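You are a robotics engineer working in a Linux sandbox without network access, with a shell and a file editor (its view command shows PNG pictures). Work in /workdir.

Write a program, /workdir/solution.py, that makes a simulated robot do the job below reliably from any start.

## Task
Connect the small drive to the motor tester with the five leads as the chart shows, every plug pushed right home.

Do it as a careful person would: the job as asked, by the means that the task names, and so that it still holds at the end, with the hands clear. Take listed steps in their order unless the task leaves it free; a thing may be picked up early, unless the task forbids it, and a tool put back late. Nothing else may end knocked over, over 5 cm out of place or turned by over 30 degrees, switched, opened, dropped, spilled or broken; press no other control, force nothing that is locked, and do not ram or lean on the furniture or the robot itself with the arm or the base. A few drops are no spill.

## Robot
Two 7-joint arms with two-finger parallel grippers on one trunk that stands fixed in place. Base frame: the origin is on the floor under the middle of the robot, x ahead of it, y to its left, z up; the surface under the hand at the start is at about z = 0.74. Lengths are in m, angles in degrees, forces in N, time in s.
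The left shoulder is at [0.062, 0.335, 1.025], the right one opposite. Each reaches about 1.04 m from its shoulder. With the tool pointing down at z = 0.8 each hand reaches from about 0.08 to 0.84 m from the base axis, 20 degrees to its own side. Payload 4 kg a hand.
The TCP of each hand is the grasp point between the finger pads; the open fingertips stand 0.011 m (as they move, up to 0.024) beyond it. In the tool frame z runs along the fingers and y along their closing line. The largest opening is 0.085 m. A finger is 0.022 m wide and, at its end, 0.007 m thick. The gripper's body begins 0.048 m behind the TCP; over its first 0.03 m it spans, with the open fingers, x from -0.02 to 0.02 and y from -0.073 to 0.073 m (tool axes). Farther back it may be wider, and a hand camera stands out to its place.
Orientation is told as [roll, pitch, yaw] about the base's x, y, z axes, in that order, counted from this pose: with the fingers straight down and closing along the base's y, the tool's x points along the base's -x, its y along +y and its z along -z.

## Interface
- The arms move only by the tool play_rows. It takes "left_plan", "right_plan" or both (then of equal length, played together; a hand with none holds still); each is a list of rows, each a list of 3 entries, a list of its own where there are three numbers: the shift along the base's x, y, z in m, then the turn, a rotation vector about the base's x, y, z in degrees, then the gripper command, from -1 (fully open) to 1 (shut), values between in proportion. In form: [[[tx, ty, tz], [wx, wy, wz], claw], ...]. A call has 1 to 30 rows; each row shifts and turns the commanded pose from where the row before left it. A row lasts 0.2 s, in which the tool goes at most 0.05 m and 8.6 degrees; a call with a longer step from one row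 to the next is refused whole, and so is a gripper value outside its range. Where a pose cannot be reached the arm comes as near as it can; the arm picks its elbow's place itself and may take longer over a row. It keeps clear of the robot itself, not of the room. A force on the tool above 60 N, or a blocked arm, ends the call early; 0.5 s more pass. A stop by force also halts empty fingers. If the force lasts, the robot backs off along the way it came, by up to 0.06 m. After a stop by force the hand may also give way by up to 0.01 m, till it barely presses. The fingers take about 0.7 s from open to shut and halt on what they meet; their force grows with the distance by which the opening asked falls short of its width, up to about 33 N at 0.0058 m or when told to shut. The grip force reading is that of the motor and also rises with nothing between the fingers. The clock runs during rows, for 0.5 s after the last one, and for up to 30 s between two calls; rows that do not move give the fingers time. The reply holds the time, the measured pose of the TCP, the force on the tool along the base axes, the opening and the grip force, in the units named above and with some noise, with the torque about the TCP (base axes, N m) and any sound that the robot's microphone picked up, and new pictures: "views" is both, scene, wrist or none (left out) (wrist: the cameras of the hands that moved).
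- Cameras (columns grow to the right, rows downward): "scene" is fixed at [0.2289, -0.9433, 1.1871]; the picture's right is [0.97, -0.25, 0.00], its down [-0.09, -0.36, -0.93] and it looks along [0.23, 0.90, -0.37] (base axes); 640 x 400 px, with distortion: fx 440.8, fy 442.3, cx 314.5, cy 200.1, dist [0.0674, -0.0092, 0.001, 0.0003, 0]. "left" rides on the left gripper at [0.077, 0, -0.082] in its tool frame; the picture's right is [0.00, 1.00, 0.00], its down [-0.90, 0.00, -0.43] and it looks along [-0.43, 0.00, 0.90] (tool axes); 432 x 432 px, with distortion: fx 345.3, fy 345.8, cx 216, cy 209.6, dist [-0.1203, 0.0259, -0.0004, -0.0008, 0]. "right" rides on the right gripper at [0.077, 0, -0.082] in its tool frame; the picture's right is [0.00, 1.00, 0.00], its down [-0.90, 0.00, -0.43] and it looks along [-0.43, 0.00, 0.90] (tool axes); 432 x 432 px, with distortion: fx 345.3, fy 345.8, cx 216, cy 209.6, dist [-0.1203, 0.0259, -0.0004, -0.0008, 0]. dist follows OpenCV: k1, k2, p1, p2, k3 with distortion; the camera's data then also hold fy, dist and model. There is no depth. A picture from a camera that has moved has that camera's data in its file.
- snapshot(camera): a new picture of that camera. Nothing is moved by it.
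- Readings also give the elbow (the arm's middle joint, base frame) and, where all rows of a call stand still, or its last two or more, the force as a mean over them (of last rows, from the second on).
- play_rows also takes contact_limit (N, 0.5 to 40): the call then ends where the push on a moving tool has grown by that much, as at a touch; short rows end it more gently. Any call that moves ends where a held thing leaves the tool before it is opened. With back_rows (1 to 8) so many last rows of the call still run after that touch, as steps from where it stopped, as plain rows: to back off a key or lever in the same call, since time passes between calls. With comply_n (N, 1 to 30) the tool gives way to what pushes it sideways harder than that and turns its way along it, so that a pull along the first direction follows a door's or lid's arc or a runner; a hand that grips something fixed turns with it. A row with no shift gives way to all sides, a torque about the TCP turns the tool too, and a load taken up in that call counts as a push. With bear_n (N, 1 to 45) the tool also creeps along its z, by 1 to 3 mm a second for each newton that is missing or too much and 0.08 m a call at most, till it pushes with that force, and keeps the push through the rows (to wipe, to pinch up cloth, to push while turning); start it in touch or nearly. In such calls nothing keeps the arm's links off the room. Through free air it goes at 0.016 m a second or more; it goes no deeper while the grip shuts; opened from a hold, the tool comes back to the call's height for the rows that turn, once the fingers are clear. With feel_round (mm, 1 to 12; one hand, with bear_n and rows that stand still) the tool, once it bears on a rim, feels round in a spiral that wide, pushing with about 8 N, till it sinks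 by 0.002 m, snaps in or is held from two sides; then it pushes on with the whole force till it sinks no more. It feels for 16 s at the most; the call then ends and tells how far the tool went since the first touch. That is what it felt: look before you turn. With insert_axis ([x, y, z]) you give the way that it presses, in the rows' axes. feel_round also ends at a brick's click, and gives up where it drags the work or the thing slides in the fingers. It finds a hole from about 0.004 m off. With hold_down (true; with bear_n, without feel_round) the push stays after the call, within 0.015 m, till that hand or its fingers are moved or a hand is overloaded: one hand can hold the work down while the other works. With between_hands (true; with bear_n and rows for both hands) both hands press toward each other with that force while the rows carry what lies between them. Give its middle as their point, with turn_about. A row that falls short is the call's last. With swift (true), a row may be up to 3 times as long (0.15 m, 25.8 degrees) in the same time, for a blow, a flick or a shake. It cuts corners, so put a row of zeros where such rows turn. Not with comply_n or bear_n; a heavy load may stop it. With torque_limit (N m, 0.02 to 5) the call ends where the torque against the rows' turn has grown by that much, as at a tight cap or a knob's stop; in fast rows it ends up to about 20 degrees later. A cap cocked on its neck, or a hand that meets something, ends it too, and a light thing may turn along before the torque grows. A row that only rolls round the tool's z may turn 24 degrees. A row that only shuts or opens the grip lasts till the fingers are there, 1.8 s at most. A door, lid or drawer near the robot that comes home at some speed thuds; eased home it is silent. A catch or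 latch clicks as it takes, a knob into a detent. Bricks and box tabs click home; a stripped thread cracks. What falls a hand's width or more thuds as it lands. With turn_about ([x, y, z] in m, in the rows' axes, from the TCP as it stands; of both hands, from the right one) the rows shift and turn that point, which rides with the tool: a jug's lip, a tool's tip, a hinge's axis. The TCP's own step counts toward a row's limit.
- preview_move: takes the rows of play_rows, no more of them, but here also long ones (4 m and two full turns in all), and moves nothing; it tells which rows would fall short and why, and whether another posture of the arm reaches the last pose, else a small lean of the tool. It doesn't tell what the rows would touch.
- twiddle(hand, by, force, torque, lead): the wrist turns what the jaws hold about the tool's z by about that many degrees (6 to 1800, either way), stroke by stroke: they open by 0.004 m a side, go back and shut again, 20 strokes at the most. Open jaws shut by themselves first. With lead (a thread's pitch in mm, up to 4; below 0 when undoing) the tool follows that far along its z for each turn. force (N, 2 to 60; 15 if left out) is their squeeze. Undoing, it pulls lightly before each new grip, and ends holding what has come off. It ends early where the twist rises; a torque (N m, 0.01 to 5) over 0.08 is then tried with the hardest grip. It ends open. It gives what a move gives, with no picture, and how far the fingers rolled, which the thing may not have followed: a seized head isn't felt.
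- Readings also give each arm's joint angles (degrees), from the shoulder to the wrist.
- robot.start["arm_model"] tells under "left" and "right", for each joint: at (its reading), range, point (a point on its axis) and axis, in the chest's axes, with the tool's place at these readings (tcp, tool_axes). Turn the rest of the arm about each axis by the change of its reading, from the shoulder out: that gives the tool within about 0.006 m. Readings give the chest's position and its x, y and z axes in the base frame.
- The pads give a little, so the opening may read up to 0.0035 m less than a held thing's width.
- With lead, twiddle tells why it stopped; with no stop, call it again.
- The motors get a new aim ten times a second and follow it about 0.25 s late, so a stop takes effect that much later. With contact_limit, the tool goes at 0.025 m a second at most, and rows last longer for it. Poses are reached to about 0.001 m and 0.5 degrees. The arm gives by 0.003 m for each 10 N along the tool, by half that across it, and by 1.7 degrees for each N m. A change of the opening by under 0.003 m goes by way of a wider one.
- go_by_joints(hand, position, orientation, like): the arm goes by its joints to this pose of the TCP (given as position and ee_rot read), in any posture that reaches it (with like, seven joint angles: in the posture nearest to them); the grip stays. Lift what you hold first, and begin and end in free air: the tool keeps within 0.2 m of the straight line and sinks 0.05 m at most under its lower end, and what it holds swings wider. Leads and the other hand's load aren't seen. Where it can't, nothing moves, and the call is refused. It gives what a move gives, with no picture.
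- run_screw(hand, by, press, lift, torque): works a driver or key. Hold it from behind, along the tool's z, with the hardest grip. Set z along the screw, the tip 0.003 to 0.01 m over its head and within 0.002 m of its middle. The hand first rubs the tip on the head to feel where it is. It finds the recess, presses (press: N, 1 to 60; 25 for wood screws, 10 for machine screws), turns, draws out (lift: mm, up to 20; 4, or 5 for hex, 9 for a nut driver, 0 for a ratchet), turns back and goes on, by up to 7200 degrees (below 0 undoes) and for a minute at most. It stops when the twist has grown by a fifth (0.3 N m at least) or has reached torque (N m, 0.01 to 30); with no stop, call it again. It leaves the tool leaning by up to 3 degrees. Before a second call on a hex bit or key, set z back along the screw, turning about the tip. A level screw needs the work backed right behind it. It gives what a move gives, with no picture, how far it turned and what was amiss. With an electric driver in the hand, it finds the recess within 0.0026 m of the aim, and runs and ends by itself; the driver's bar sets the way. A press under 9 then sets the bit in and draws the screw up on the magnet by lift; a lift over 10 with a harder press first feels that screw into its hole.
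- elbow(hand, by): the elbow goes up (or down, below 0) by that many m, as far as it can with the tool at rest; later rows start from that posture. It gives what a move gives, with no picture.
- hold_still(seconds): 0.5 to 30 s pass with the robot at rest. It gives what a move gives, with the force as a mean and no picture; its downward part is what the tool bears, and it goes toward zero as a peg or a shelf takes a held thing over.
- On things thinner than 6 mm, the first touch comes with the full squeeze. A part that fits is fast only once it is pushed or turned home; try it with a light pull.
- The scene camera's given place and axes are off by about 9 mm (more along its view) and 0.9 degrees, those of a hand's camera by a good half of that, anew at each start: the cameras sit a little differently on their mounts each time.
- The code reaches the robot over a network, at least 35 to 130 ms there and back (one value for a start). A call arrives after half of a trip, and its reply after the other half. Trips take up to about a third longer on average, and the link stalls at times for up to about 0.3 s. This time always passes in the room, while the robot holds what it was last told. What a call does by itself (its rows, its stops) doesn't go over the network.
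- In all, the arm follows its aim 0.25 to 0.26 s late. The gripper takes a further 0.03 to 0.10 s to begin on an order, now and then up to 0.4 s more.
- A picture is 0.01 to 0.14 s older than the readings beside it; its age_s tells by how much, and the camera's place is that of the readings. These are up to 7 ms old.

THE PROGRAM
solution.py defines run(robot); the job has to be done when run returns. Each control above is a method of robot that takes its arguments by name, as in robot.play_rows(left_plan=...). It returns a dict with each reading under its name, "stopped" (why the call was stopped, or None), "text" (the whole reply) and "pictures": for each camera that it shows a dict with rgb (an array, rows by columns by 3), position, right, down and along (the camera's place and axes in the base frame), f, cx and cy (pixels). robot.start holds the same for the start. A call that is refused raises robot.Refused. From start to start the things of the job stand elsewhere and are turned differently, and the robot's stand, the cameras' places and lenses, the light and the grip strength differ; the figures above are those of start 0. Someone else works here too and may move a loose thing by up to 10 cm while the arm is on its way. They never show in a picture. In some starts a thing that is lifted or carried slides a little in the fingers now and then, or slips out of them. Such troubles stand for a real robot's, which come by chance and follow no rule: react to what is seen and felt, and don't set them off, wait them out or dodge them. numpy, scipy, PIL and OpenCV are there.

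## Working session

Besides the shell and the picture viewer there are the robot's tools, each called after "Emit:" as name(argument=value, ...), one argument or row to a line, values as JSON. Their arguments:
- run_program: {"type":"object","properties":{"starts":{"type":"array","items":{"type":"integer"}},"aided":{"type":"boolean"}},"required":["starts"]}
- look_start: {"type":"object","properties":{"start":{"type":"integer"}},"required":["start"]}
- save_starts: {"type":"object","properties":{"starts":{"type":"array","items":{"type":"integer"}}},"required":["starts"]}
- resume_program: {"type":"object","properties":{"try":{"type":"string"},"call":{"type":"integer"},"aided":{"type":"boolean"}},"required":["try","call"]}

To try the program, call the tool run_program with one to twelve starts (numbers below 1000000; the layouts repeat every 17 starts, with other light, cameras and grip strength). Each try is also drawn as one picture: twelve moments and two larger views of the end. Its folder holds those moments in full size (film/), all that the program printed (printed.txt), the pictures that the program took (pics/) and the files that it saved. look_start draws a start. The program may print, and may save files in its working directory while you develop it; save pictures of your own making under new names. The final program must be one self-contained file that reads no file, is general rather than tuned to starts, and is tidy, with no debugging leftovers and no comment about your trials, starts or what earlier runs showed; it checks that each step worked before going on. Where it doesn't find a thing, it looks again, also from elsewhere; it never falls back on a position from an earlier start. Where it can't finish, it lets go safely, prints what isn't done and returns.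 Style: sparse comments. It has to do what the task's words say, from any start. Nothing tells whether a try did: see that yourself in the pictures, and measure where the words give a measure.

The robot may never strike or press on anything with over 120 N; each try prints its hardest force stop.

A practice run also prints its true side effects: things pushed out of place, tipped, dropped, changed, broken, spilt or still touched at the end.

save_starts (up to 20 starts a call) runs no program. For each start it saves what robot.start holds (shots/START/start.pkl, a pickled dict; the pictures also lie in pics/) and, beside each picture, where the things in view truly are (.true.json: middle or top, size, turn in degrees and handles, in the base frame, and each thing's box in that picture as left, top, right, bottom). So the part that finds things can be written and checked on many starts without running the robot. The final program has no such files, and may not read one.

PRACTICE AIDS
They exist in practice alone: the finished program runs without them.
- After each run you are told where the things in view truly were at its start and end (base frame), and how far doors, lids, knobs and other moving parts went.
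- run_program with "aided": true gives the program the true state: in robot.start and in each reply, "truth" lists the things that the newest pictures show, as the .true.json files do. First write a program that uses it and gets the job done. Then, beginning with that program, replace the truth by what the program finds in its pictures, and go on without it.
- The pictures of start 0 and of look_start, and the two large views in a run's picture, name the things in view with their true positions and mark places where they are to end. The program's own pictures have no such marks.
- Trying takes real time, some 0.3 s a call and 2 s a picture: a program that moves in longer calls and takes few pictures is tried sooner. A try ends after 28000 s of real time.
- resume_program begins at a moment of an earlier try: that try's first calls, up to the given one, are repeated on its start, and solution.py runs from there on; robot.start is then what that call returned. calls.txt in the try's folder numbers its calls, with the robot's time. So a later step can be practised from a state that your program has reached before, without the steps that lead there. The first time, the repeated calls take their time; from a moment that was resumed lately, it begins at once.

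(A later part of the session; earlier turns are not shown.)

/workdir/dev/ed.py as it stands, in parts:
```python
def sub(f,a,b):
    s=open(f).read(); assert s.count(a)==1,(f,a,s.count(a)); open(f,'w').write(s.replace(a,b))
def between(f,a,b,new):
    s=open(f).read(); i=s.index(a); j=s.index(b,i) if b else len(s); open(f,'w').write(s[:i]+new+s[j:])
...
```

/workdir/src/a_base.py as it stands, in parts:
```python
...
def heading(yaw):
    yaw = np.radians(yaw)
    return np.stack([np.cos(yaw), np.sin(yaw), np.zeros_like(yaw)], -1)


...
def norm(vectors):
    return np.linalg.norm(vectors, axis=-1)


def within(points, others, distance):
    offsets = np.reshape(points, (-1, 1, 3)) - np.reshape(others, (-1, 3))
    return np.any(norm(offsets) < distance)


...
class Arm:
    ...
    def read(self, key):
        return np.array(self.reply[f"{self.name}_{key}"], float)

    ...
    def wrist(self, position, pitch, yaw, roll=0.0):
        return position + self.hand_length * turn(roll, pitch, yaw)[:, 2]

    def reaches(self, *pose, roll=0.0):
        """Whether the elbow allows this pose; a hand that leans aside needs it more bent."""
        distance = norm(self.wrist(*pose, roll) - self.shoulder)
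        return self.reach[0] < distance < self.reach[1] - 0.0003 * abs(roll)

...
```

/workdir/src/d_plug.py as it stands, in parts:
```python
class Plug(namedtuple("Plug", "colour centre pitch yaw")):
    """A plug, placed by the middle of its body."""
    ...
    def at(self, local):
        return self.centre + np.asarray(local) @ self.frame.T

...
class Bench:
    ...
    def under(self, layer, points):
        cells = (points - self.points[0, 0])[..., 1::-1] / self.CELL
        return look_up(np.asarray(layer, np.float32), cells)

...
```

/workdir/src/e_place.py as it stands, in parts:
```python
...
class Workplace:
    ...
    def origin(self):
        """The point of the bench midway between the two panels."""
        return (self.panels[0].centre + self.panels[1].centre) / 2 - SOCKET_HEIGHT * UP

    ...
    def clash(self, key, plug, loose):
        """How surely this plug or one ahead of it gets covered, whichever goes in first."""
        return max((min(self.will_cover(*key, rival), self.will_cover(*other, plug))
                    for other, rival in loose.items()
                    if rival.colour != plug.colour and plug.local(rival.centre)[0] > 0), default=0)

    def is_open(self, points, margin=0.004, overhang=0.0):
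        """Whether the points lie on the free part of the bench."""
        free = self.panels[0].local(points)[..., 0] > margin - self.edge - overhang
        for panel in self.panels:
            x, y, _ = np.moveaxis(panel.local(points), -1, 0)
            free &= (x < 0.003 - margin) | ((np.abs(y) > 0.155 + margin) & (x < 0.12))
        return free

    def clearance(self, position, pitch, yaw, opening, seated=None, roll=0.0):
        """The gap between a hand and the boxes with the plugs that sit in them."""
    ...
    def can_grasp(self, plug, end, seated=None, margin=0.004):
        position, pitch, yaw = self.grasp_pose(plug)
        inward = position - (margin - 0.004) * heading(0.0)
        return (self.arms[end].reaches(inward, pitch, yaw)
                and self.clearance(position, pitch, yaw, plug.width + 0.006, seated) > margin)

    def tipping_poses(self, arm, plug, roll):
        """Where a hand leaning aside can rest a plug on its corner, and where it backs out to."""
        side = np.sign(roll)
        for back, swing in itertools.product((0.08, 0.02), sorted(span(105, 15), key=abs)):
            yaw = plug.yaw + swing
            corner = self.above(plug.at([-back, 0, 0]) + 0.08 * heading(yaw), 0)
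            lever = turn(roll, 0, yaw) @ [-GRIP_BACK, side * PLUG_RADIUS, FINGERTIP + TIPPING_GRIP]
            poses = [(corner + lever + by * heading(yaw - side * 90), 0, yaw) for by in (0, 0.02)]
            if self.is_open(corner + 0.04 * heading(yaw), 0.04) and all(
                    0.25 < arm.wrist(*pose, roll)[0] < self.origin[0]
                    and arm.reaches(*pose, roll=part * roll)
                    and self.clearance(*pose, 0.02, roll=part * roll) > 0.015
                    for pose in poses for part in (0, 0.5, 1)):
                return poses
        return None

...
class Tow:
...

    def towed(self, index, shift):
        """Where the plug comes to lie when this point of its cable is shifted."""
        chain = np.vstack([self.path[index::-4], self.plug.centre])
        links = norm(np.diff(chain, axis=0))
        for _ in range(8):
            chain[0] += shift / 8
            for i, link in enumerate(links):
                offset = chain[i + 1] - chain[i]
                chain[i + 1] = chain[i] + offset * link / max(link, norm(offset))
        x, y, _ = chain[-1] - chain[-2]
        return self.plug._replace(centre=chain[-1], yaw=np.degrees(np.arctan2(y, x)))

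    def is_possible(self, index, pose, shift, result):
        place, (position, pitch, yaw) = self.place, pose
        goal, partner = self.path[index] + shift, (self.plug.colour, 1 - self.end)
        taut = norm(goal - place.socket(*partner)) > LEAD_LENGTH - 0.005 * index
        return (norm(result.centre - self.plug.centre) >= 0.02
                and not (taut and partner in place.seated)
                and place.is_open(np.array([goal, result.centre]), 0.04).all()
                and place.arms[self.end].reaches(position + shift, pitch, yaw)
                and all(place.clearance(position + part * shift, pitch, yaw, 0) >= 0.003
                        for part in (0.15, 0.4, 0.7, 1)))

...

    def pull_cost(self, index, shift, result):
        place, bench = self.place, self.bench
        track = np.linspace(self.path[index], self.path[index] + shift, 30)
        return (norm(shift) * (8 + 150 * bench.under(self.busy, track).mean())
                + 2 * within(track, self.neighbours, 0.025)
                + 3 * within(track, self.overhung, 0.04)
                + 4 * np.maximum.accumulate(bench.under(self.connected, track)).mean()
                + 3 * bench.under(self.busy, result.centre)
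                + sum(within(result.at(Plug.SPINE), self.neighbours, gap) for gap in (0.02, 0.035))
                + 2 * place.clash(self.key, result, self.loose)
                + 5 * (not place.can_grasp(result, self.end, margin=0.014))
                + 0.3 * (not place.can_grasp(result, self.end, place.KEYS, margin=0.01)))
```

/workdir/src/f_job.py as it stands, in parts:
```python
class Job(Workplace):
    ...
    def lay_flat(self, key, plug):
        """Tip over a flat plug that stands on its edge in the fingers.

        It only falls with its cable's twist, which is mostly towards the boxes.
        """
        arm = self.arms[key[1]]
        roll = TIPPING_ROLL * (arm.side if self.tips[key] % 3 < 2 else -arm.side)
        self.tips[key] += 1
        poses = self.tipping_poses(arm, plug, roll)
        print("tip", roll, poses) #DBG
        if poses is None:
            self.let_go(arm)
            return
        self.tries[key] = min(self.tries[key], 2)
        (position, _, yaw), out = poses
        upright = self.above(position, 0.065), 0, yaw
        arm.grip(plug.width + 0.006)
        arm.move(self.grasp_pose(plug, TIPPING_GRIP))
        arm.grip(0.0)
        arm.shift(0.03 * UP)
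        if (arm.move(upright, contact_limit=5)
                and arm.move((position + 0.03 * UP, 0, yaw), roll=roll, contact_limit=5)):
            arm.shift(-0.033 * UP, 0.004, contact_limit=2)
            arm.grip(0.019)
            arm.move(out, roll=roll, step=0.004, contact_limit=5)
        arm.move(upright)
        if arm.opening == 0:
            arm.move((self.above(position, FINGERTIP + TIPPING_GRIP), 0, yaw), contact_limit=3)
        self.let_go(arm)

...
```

View /tmp/a.png

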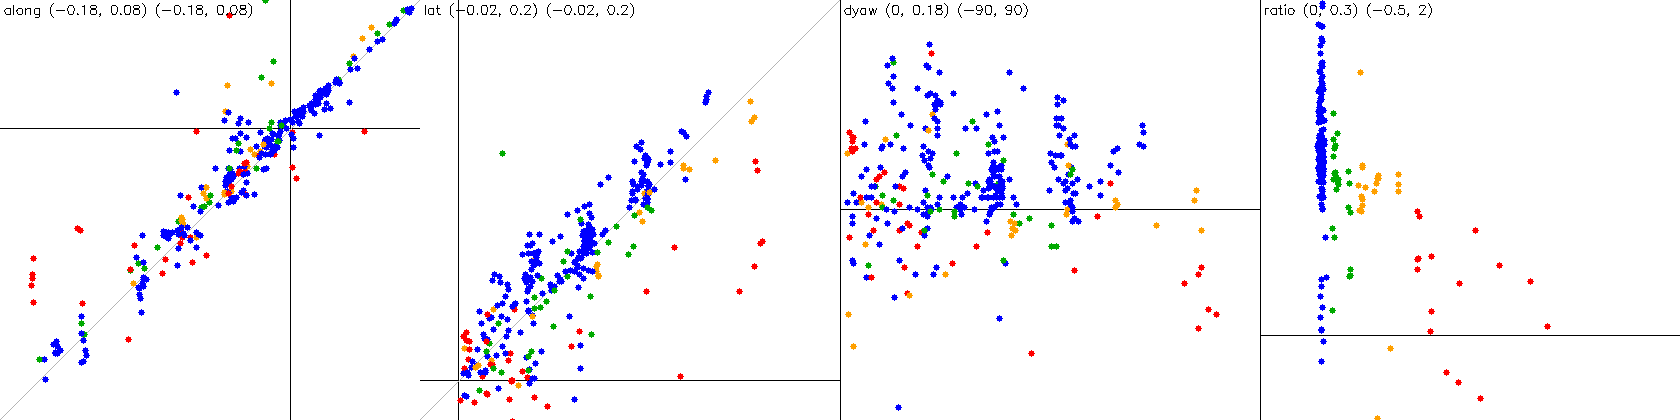

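```bash
cd /workdir && python3 - <<'E'
exec(open('dev/ed.py').read())
between(E,"    def towed(","    def is_possible(",'''    def towed(self, index, shift):
        """Where the plug comes to lie: it goes with the fingers, but lags if it is far off."""
        before = self.plug.centre - self.path[index]
        after = before - np.interp(norm(before), [0.07, 0.2], [0, 0.8]) * shift
        after *= norm(before) / max(norm(before), norm(after))
        swing = np.degrees(np.arctan2(np.cross(before, after)[2], before @ after))
        return Plug(self.plug.colour, self.path[index] + shift + after, 0.0, self.plug.yaw + swing)

''')
between(E,"    def pull_cost(",None,'''    def pull_cost(self, index, shift, result):
        track = np.linspace(self.path[index], self.path[index] + shift, 30)
        swept = np.vstack([track, np.linspace(self.plug.centre, result.centre, 15)])
        return (norm(shift) * (8 + 150 * self.bench.under(self.busy, swept).mean())
                + 2 * within(track, self.neighbours, 0.025)
                + 3 * within(track, self.overhung, 0.04)
                + 4 * np.maximum.accumulate(self.bench.under(self.connected, track)).mean()
                + self.place_cost(result))

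    def place_cost(self, plug):
        place = self.place
        return (3 * self.bench.under(self.busy, plug.centre)
                + sum(within(plug.at(plug.SPINE), self.neighbours, gap) for gap in (0.02, 0.035))
                + 2 * place.clash(self.key, plug, self.loose)
                + 5 * (not place.can_grasp(plug, self.end, margin=0.014))
                + 0.5 * (not place.can_grasp(plug, self.end, margin=0.03))
                + 0.3 * (not place.can_grasp(plug, self.end, place.KEYS, margin=0.01))
                + 0.5 * (not place.is_open(plug.centre, 0.07)))


''')
sub(E,"def tipping_poses(self, arm, plug, roll):","def tipping_poses(self, arm, plug, roll, others):")
sub(E,'''        side = np.sign(roll)
''','''        side, spines = np.sign(roll), [other.at(other.SPINE) for other in others]
''')
between(E,"            poses = [(corner + lever","                return poses",'''            aside = heading(yaw - side * 90)
            poses = [(corner + lever + by * aside, 0, yaw) for by in (0, 0.02)]
            crowded = within(np.linspace(corner, corner + 0.13 * aside, 10), spines, 0.035)
            if not crowded and self.is_open(corner + 0.04 * heading(yaw), 0.04) and all(
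                    0.25 < arm.wrist(*pose, roll)[0] < self.origin[0]
                    and arm.reaches(*pose, roll=part * roll)
                    and self.clearance(*pose, 0.02, roll=part * roll) > 0.015
                    for pose in poses for part in (0, 0.5, 1)):
''')
sub(J,"self.tipping_poses(arm, plug, roll)","self.tipping_poses(arm, plug, roll, self.last_seen.values())")
E
tail -5 src/e_place.py | cat -A | cut -c1-60; head -3 src/f_job.py; cat dev/mk_rounds.py dev/t_rounds.py | head -70
```

```text
                + 0.5 * (not place.can_grasp(plug, self.end,
                + 0.3 * (not place.can_grasp(plug, self.end,
                + 0.5 * (not place.is_open(plug.centre, 0.07
$
$
class Job(Workplace):
    """Looks, connects or frees one plug, and looks again, till all are seen to be home."""

exec(open('/workdir/dev/prep.py').read())
from multiprocessing import Pool
W=[dict(red=0,yellow=1,blue=2,green=3,white=4),dict(green=0,blue=1,red=2,yellow=3,white=4)]
def one(run):
    cv2.setNumThreads(1)
    log=load(run); C=recal(run,log); cal={h:(m,panel_tint(pn,vs)) for h,(pn,m,vs) in C.items()}
    P=[C['left'][0],C['right'][0]]
    L=open(run+'/moves.txt').read().split('\n'); snaps=[]; passes=[]; rounds=[]; odd=False; seated=set()
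    for l in L:
        if ' snapshot ' in l: snaps.append(int(l.split()[0]))
        if l.startswith('>>> SURVEY'):
            passes.append(snaps[-2:]); odd|='missing []' not in l or 'BAD' in l
        if l.startswith('>>> next'): rounds.append((passes,odd)); passes=[]; odd=False
    out=[]
    for passes,odd in rounds:
        T={c:[] for c in COLOURS}
        for i in sum(passes,[]):
            for t in log[i][2].get('truth') or []:
                if t['name'].endswith(' plug'):
                    c=t['name'].split()[0]; p=np.array(t['centre']); s=[e for e in (0,1) if norm(P[e].sockets[W[e][c]]-p)<0.02]
                    if s: seated.add((c,s[0]))
                    elif not within(p,T[c],0.01): T[c].append(p)
        V=[[(dict(p,rgb=cv2.imencode('.png',p['rgb'])[1]),*cal[h]) for i in ps for h,p in log[i][2]['pictures'].items()] for ps in passes]
        out.append(dict(views=V,odd=odd,seated=set(seated),truth=T))
    return run,[(p.centre,p.yaw) for p in P],out
if __name__=='__main__':
    with Pool(2) as pool: R=pool.map(one,sorted(glob.glob('runs/02[0-48]_*')))
    pickle.dump(R,open('dev/rounds.pkl','wb')); print(sum(len(r[2]) for r in R),sum(x['odd'] for r in R for x in r[2]))
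exec(open('/workdir/dev/prep.py').read())
from multiprocessing import Pool
W=[dict(red=0,yellow=1,blue=2,green=3,white=4),dict(green=0,blue=1,red=2,yellow=3,white=4)]
R=pickle.load(open('dev/rounds.pkl','rb')); ALL=len(sys.argv)>1
class RB: start=pickle.load(open(sorted(glob.glob('shots/*/start.pkl'))[0],'rb'))
def SURVEY(job,b,loose): job.fresh=dict(loose); job.n+=1
def one(k):
    cv2.setNumThreads(1); run,P,rounds=R[k]; out=[]; tot=Counter()
    if run.endswith('021_start122'): rounds=rounds[:19]
    job=Job(RB); job.panels=[Panel(*p) for p in P]; job.edge=0.314; job.wiring=W
    job.rest=lambda *a,**k:0; job.review_sockets=lambda v:0
    for n,r in enumerate(rounds):
        if not (ALL or r['odd'] or rounds[min(n+1,len(rounds)-1)]['odd']): continue
        V=[[View(dict(p,rgb=cv2.imdecode(p['rgb'],1)),m,t) for p,m,t in ps] for ps in r['views']]
        job.seated=r['seated']; job.n=0; [job.last_seen.pop(k,0) for k in job.seated]
        for e,arm in enumerate(job.arms): arm.view=lambda e=e:V[job.n if job.n<len(V) else 0][e]
        b,loose=job.survey(); s=''
        for key in job.unseated():
            c=key[0]; need=2-sum(k[0]==c for k in job.seated); T=list(r['truth'][c])
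            if len(T)<need:
                for seq in (rounds[n::-1],rounds[n:]):
                    T+=next((q['truth'][c] for q in seq if len(q['truth'][c])>=max(1,2-sum(k[0]==c for k in q['seated']))),[])
            p=loose.get(key); res='none' if p is None else ('ok' if within(p.centre,T,0.025) else 'FALSE')+('' if key in job.fresh else '-old')
            if p is not None and (sh:=b.taken(b.lead(c),p.at(p.TOP)))<0.7: res+=f'-{sh:.1f}'
            tot[res]+=1
            if res!='ok': s+=f' {c[0]}{key[1]}:{res}'
        if s: out.append(f'{n}{s}')
    return run,out,tot
if __name__=='__main__':
    tot=Counter()
    with Pool(2) as pool:
        for run,out,t in pool.imap(one,range(len(R))):
            tot+=t
            if out: print(run[5:],' | '.join(out),flush=True)
    print(tot)
```

```bash
cd /workdir && ls && wc -l src/*.py && cat src/e_place.py
```

```text
__pycache__
dev
pics
runs
shots
solution.py
src
src_v1
src_v2
src_v3
src_v4
src_v5
src_v6
src_v7
src_v8
src_v9
start0
  241 src/a_base.py
  114 src/b_panel.py
   86 src/c_chart.py
  252 src/d_plug.py
  217 src/e_place.py
  534 src/f_job.py
 1444 total
def hand_outline(opening):
    """Points on the surface of the fingers, the gripper's body and its camera."""
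    half = opening / 2
    levels = [-FINGERTIP, 0.0, 0.014, 0.027, 0.048, 0.07, 0.078, 0.12]
    widths = [half + 0.007, half + 0.014, half + 0.016, half + 0.033, 0.058, 0.069, 0.069, 0.06]
    depths = [0.011, 0.011, 0.014, 0.02, 0.02, 0.02, 0.038, 0.038]
    heights = np.arange(-FINGERTIP, 0.12, 0.008)
    sizes = [np.interp(heights, levels, depths), np.interp(heights, levels, widths), heights]
    body = lattice([-1, 1], span(1, 0.5), 1).reshape(-1, 1, 3) * np.transpose(sizes)
    camera = CAMERA + lattice(*[[-0.028, 0.028]] * 3)
    return np.vstack([body.reshape(-1, 3), camera.reshape(-1, 3)])


class Workplace:
    """What is known of the bench, the two boxes and the plugs that sit in them.

    A plug's key is (colour, end). End 0 goes to the left box by the left arm, end 1 to the
    right box by the right arm.
    """

    KEYS = list(itertools.product(COLOURS, (0, 1)))

    def __init__(self, robot):
        self.arms = [Arm(robot, "left"), Arm(robot, "right")]
        self.panels, self.wiring, self.edge = [], None, None
        self.seated = set()

    @property
    def origin(self):
        """The point of the bench midway between the two panels."""
        return (self.panels[0].centre + self.panels[1].centre) / 2 - SOCKET_HEIGHT * UP

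    def above(self, point, height):
        return np.append(point[:2], self.origin[2] + height)

    def unseated(self):
        return [key for key in self.KEYS if key not in self.seated]

    def socket(self, colour, end):
        return self.panels[end].sockets[self.wiring[end][colour]]

    def in_socket(self, key, gap):
        panel = self.panels[key[1]]
        centre = self.socket(*key) - (PLUG_FACE + gap) * panel.frame[:, 0]
        return Plug(key[0], centre, 0.0, panel.yaw)

    def gap(self, key, views):
        """How far a plug is seen to stand out of its socket; infinite if it is not there."""
        for gap, droop in [(0, 0.7), (0.011, 3)]:
            plug, share = fit_plug(self.in_socket(key, gap), views,
                                   (0.004, 0.0007, 0.0007, droop, 1), with_pin=False)
            if share > 0.75:
                return -self.in_socket(key, 0).local(plug.centre)[0]
        return np.inf

    def will_cover(self, colour, end, plug):
        """How much this half of a connected lead will lie on a plug: 1 across it, 2 along it."""
        axis = self.panels[0].frame[:, 0]
        sockets = np.array([self.socket(colour, end), self.socket(colour, 1 - end)])
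        near, far = sockets - (PLUG_FACE + PLUG_TAIL) * axis
        depth = np.sqrt(max(0.192 * LEAD_LENGTH ** 2 - norm(near - far) ** 2 / 4, 0))
        ellipse = heading(np.arange(0.0, 91, 3)) @ [(near - far) / 2, -depth * axis, UP]
        loop = plug.local((near + far) / 2 + ellipse)[:, :2]
        course = np.gradient(loop, axis=0)[norm(loop).argmin()]
        return np.exp(-(norm(loop).min() / 0.035) ** 2) * (1 + (course[0] / norm(course)) ** 2)

    def clash(self, key, plug, loose):
        """How surely this plug or one ahead of it gets covered, whichever goes in first."""
        return max((min(self.will_cover(*key, rival), self.will_cover(*other, plug))
                    for other, rival in loose.items()
                    if rival.colour != plug.colour and plug.local(rival.centre)[0] > 0), default=0)

    def is_open(self, points, margin=0.004, overhang=0.0):
        """Whether the points lie on the free part of the bench."""
        free = self.panels[0].local(points)[..., 0] > margin - self.edge - overhang
        for panel in self.panels:
            x, y, _ = np.moveaxis(panel.local(points), -1, 0)
            free &= (x < 0.003 - margin) | ((np.abs(y) > 0.155 + margin) & (x < 0.12))
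        return free

    def clearance(self, position, pitch, yaw, opening, seated=None, roll=0.0):
        """The gap between a hand and the boxes with the plugs that sit in them."""
        hand, gap = position + hand_outline(opening) @ turn(roll, pitch, yaw).T, np.inf
        for end, panel in enumerate(self.panels):
            blocks = [([0, -0.127, -0.1], [0.3, 0.127, 0.047]),
                      ([0, -0.147, -0.1], [0.3, 0.147, -0.043])]
            for colour in COLOURS:
                if (colour, end) in (self.seated if seated is None else seated):
                    socket = panel.local(self.socket(colour, end))
                    blocks.append((socket - [0.052, 0.009, 0.008], socket + [0, 0.009, 0.008]))
            local, (low, high) = panel.local(hand)[:, None], np.swapaxes(blocks, 0, 1)
            gap = min(gap, norm(local - np.clip(local, low, high)).min())
        return gap

    def grasp_pose(self, plug, lowest=0.0):
        """The hand's pose round a plug, with the fingertips no lower than so far over the bench."""
        pitch = max(plug.pitch - np.clip(plug.pitch, 0, 15), -30)
        frame = turn(0, pitch, plug.yaw)
        tips = plug.at([-GRIP_BACK, 0, 0]) - 0.007 * frame[:, 2]
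        tips[2] = max(tips[2], self.origin[2] + lowest + 0.011 * abs(frame[2, 0]))
        return tips + FINGERTIP * frame[:, 2], pitch, plug.yaw

    def can_grasp(self, plug, end, seated=None, margin=0.004):
        position, pitch, yaw = self.grasp_pose(plug)
        inward = position - (margin - 0.004) * heading(0.0)
        return (self.arms[end].reaches(inward, pitch, yaw)
                and self.clearance(position, pitch, yaw, plug.width + 0.006, seated) > margin)

    def tipping_poses(self, arm, plug, roll, others):
        """Where a hand leaning aside can rest a plug on its corner, and where it backs out to."""
        side, spines = np.sign(roll), [other.at(other.SPINE) for other in others]
        for back, swing in itertools.product((0.08, 0.02), sorted(span(105, 15), key=abs)):
            yaw = plug.yaw + swing
            corner = self.above(plug.at([-back, 0, 0]) + 0.08 * heading(yaw), 0)
            lever = turn(roll, 0, yaw) @ [-GRIP_BACK, side * PLUG_RADIUS, FINGERTIP + TIPPING_GRIP]
            aside = heading(yaw - side * 90)
            poses = [(corner + lever + by * aside, 0, yaw) for by in (0, 0.02)]
            crowded = within(np.linspace(corner, corner + 0.13 * aside, 10), spines, 0.035)
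            if not crowded and self.is_open(corner + 0.04 * heading(yaw), 0.04) and all(
                    0.25 < arm.wrist(*pose, roll)[0] < self.origin[0]
                    and arm.reaches(*pose, roll=part * roll)
                    and self.clearance(*pose, 0.02, roll=part * roll) > 0.015
                    for pose in poses for part in (0, 0.5, 1)):
                return poses
        return None

    def press_pose(self, arm, point):
        """A pose in which the shut fingertips rest on the cable at this point, if there is one."""
        stances = [(0, 0, 0), (-8, 0, 0), (-10, 0, 0.004), (-10, 0, 0.008), (10, 0, 0),
                   (16, 0, 0.003), (22, 0, 0.005), (0, 45, 0), (0, 90, 0)]
        for pitch, swing, back in stances:
            yaw = self.panels[0].yaw + arm.side * swing
            lever = turn(0, pitch, yaw) @ [-back, 0, FINGERTIP]
            pose = self.above(point, CABLE) + lever, pitch, yaw
            if arm.reaches(*pose) and self.clearance(*pose, 0) > 0.003:
                return pose
        return None


class Tow:
    """Plans how to pull a plug into the open, with the shut fingers pressed on its cable."""

    def __init__(self, place, bench, key, loose):
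        self.place, self.bench, self.plug, self.end = place, bench, loose[key], key[1]
        self.key, self.loose, self.path = key, loose, bench.trace(self.plug)
        self.others = bench.others(self.plug.colour)
        self.busy = cv2.GaussianBlur(self.others, (0, 0), 12)
        connected = sum(bench.lead(c) * ({(c, 0), (c, 1)} <= place.seated) for c in COLOURS)
        self.connected = cv2.dilate(connected, np.ones((15, 15)))
        self.neighbours = [plug.at(plug.SPINE) for other, plug in loose.items() if other != key]
        self.overhung = [place.above(place.socket(*other), PLUG_RADIUS) - [x, 0, 0]
                         for other in place.seated for x in (0.05, 0.08, 0.11)]

    def plan(self, tries):
        """The best pose to press in and the shift from there; more varied after more tries."""
        rng, options = np.random.default_rng(tries), []
        for index in range(3, len(self.path), 2):
            pose = self.place.press_pose(self.place.arms[self.end], self.path[index])
            if pose is None or within(self.path[index], self.neighbours, 0.022):
                continue
            base = self.press_cost(index, pose[2]) + 0.4 * tries * rng.random()
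            for way, length in itertools.product(span(180, 15)[1:], (0.04, 0.07, 0.1, 0.13, 0.16)):
                shift = length * heading(way)
                result = self.towed(index, shift)
                if self.is_possible(index, pose, shift, result):
                    cost = base + self.pull_cost(index, shift, result) + 0.2 * tries * rng.random()
                    options.append((cost, pose, shift))
            if len(options) > 700:
                break
        if options: print("drag", (self.plug.colour, self.end), self.plug.centre, "cost", (b := min(options, key=lambda o: o[0]))[0], *b[1], b[2]) #DBG
        return min(options, key=lambda option: option[0])[1:] if options else None

    def towed(self, index, shift):
        """Where the plug comes to lie: it goes with the fingers, but lags if it is far off."""
        before = self.plug.centre - self.path[index]
        after = before - np.interp(norm(before), [0.07, 0.2], [0, 0.8]) * shift
        after *= norm(before) / max(norm(before), norm(after))
        swing = np.degrees(np.arctan2(np.cross(before, after)[2], before @ after))
        return Plug(self.plug.colour, self.path[index] + shift + after, 0.0, self.plug.yaw + swing)

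    def is_possible(self, index, pose, shift, result):
        place, (position, pitch, yaw) = self.place, pose
        goal, partner = self.path[index] + shift, (self.plug.colour, 1 - self.end)
        taut = norm(goal - place.socket(*partner)) > LEAD_LENGTH - 0.005 * index
        return (norm(result.centre - self.plug.centre) >= 0.02
                and not (taut and partner in place.seated)
                and place.is_open(np.array([goal, result.centre]), 0.04).all()
                and place.arms[self.end].reaches(position + shift, pitch, yaw)
                and all(place.clearance(position + part * shift, pitch, yaw, 0) >= 0.003
                        for part in (0.15, 0.4, 0.7, 1)))

    def press_cost(self, index, yaw):
        sole = lattice(span(0.013, 0.001), span(0.009, 0.001), 0) @ turn(yaw=yaw).T
        own, others = (self.bench.under(layer, self.path[index] + sole).mean()
                       for layer in (self.bench.lead(self.plug.colour), self.others))
        return 0.05 * index + 8 * others + 2 * (own < 0.08)

    def pull_cost(self, index, shift, result):
        track = np.linspace(self.path[index], self.path[index] + shift, 30)
        swept = np.vstack([track, np.linspace(self.plug.centre, result.centre, 15)])
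        return (norm(shift) * (8 + 150 * self.bench.under(self.busy, swept).mean())
                + 2 * within(track, self.neighbours, 0.025)
                + 3 * within(track, self.overhung, 0.04)
                + 4 * np.maximum.accumulate(self.bench.under(self.connected, track)).mean()
                + self.place_cost(result))

    def place_cost(self, plug):
        place = self.place
        return (3 * self.bench.under(self.busy, plug.centre)
                + sum(within(plug.at(plug.SPINE), self.neighbours, gap) for gap in (0.02, 0.035))
                + 2 * place.clash(self.key, plug, self.loose)
                + 5 * (not place.can_grasp(plug, self.end, margin=0.014))
                + 0.5 * (not place.can_grasp(plug, self.end, margin=0.03))
                + 0.3 * (not place.can_grasp(plug, self.end, place.KEYS, margin=0.01))
                + 0.5 * (not place.is_open(plug.centre, 0.07)))
```

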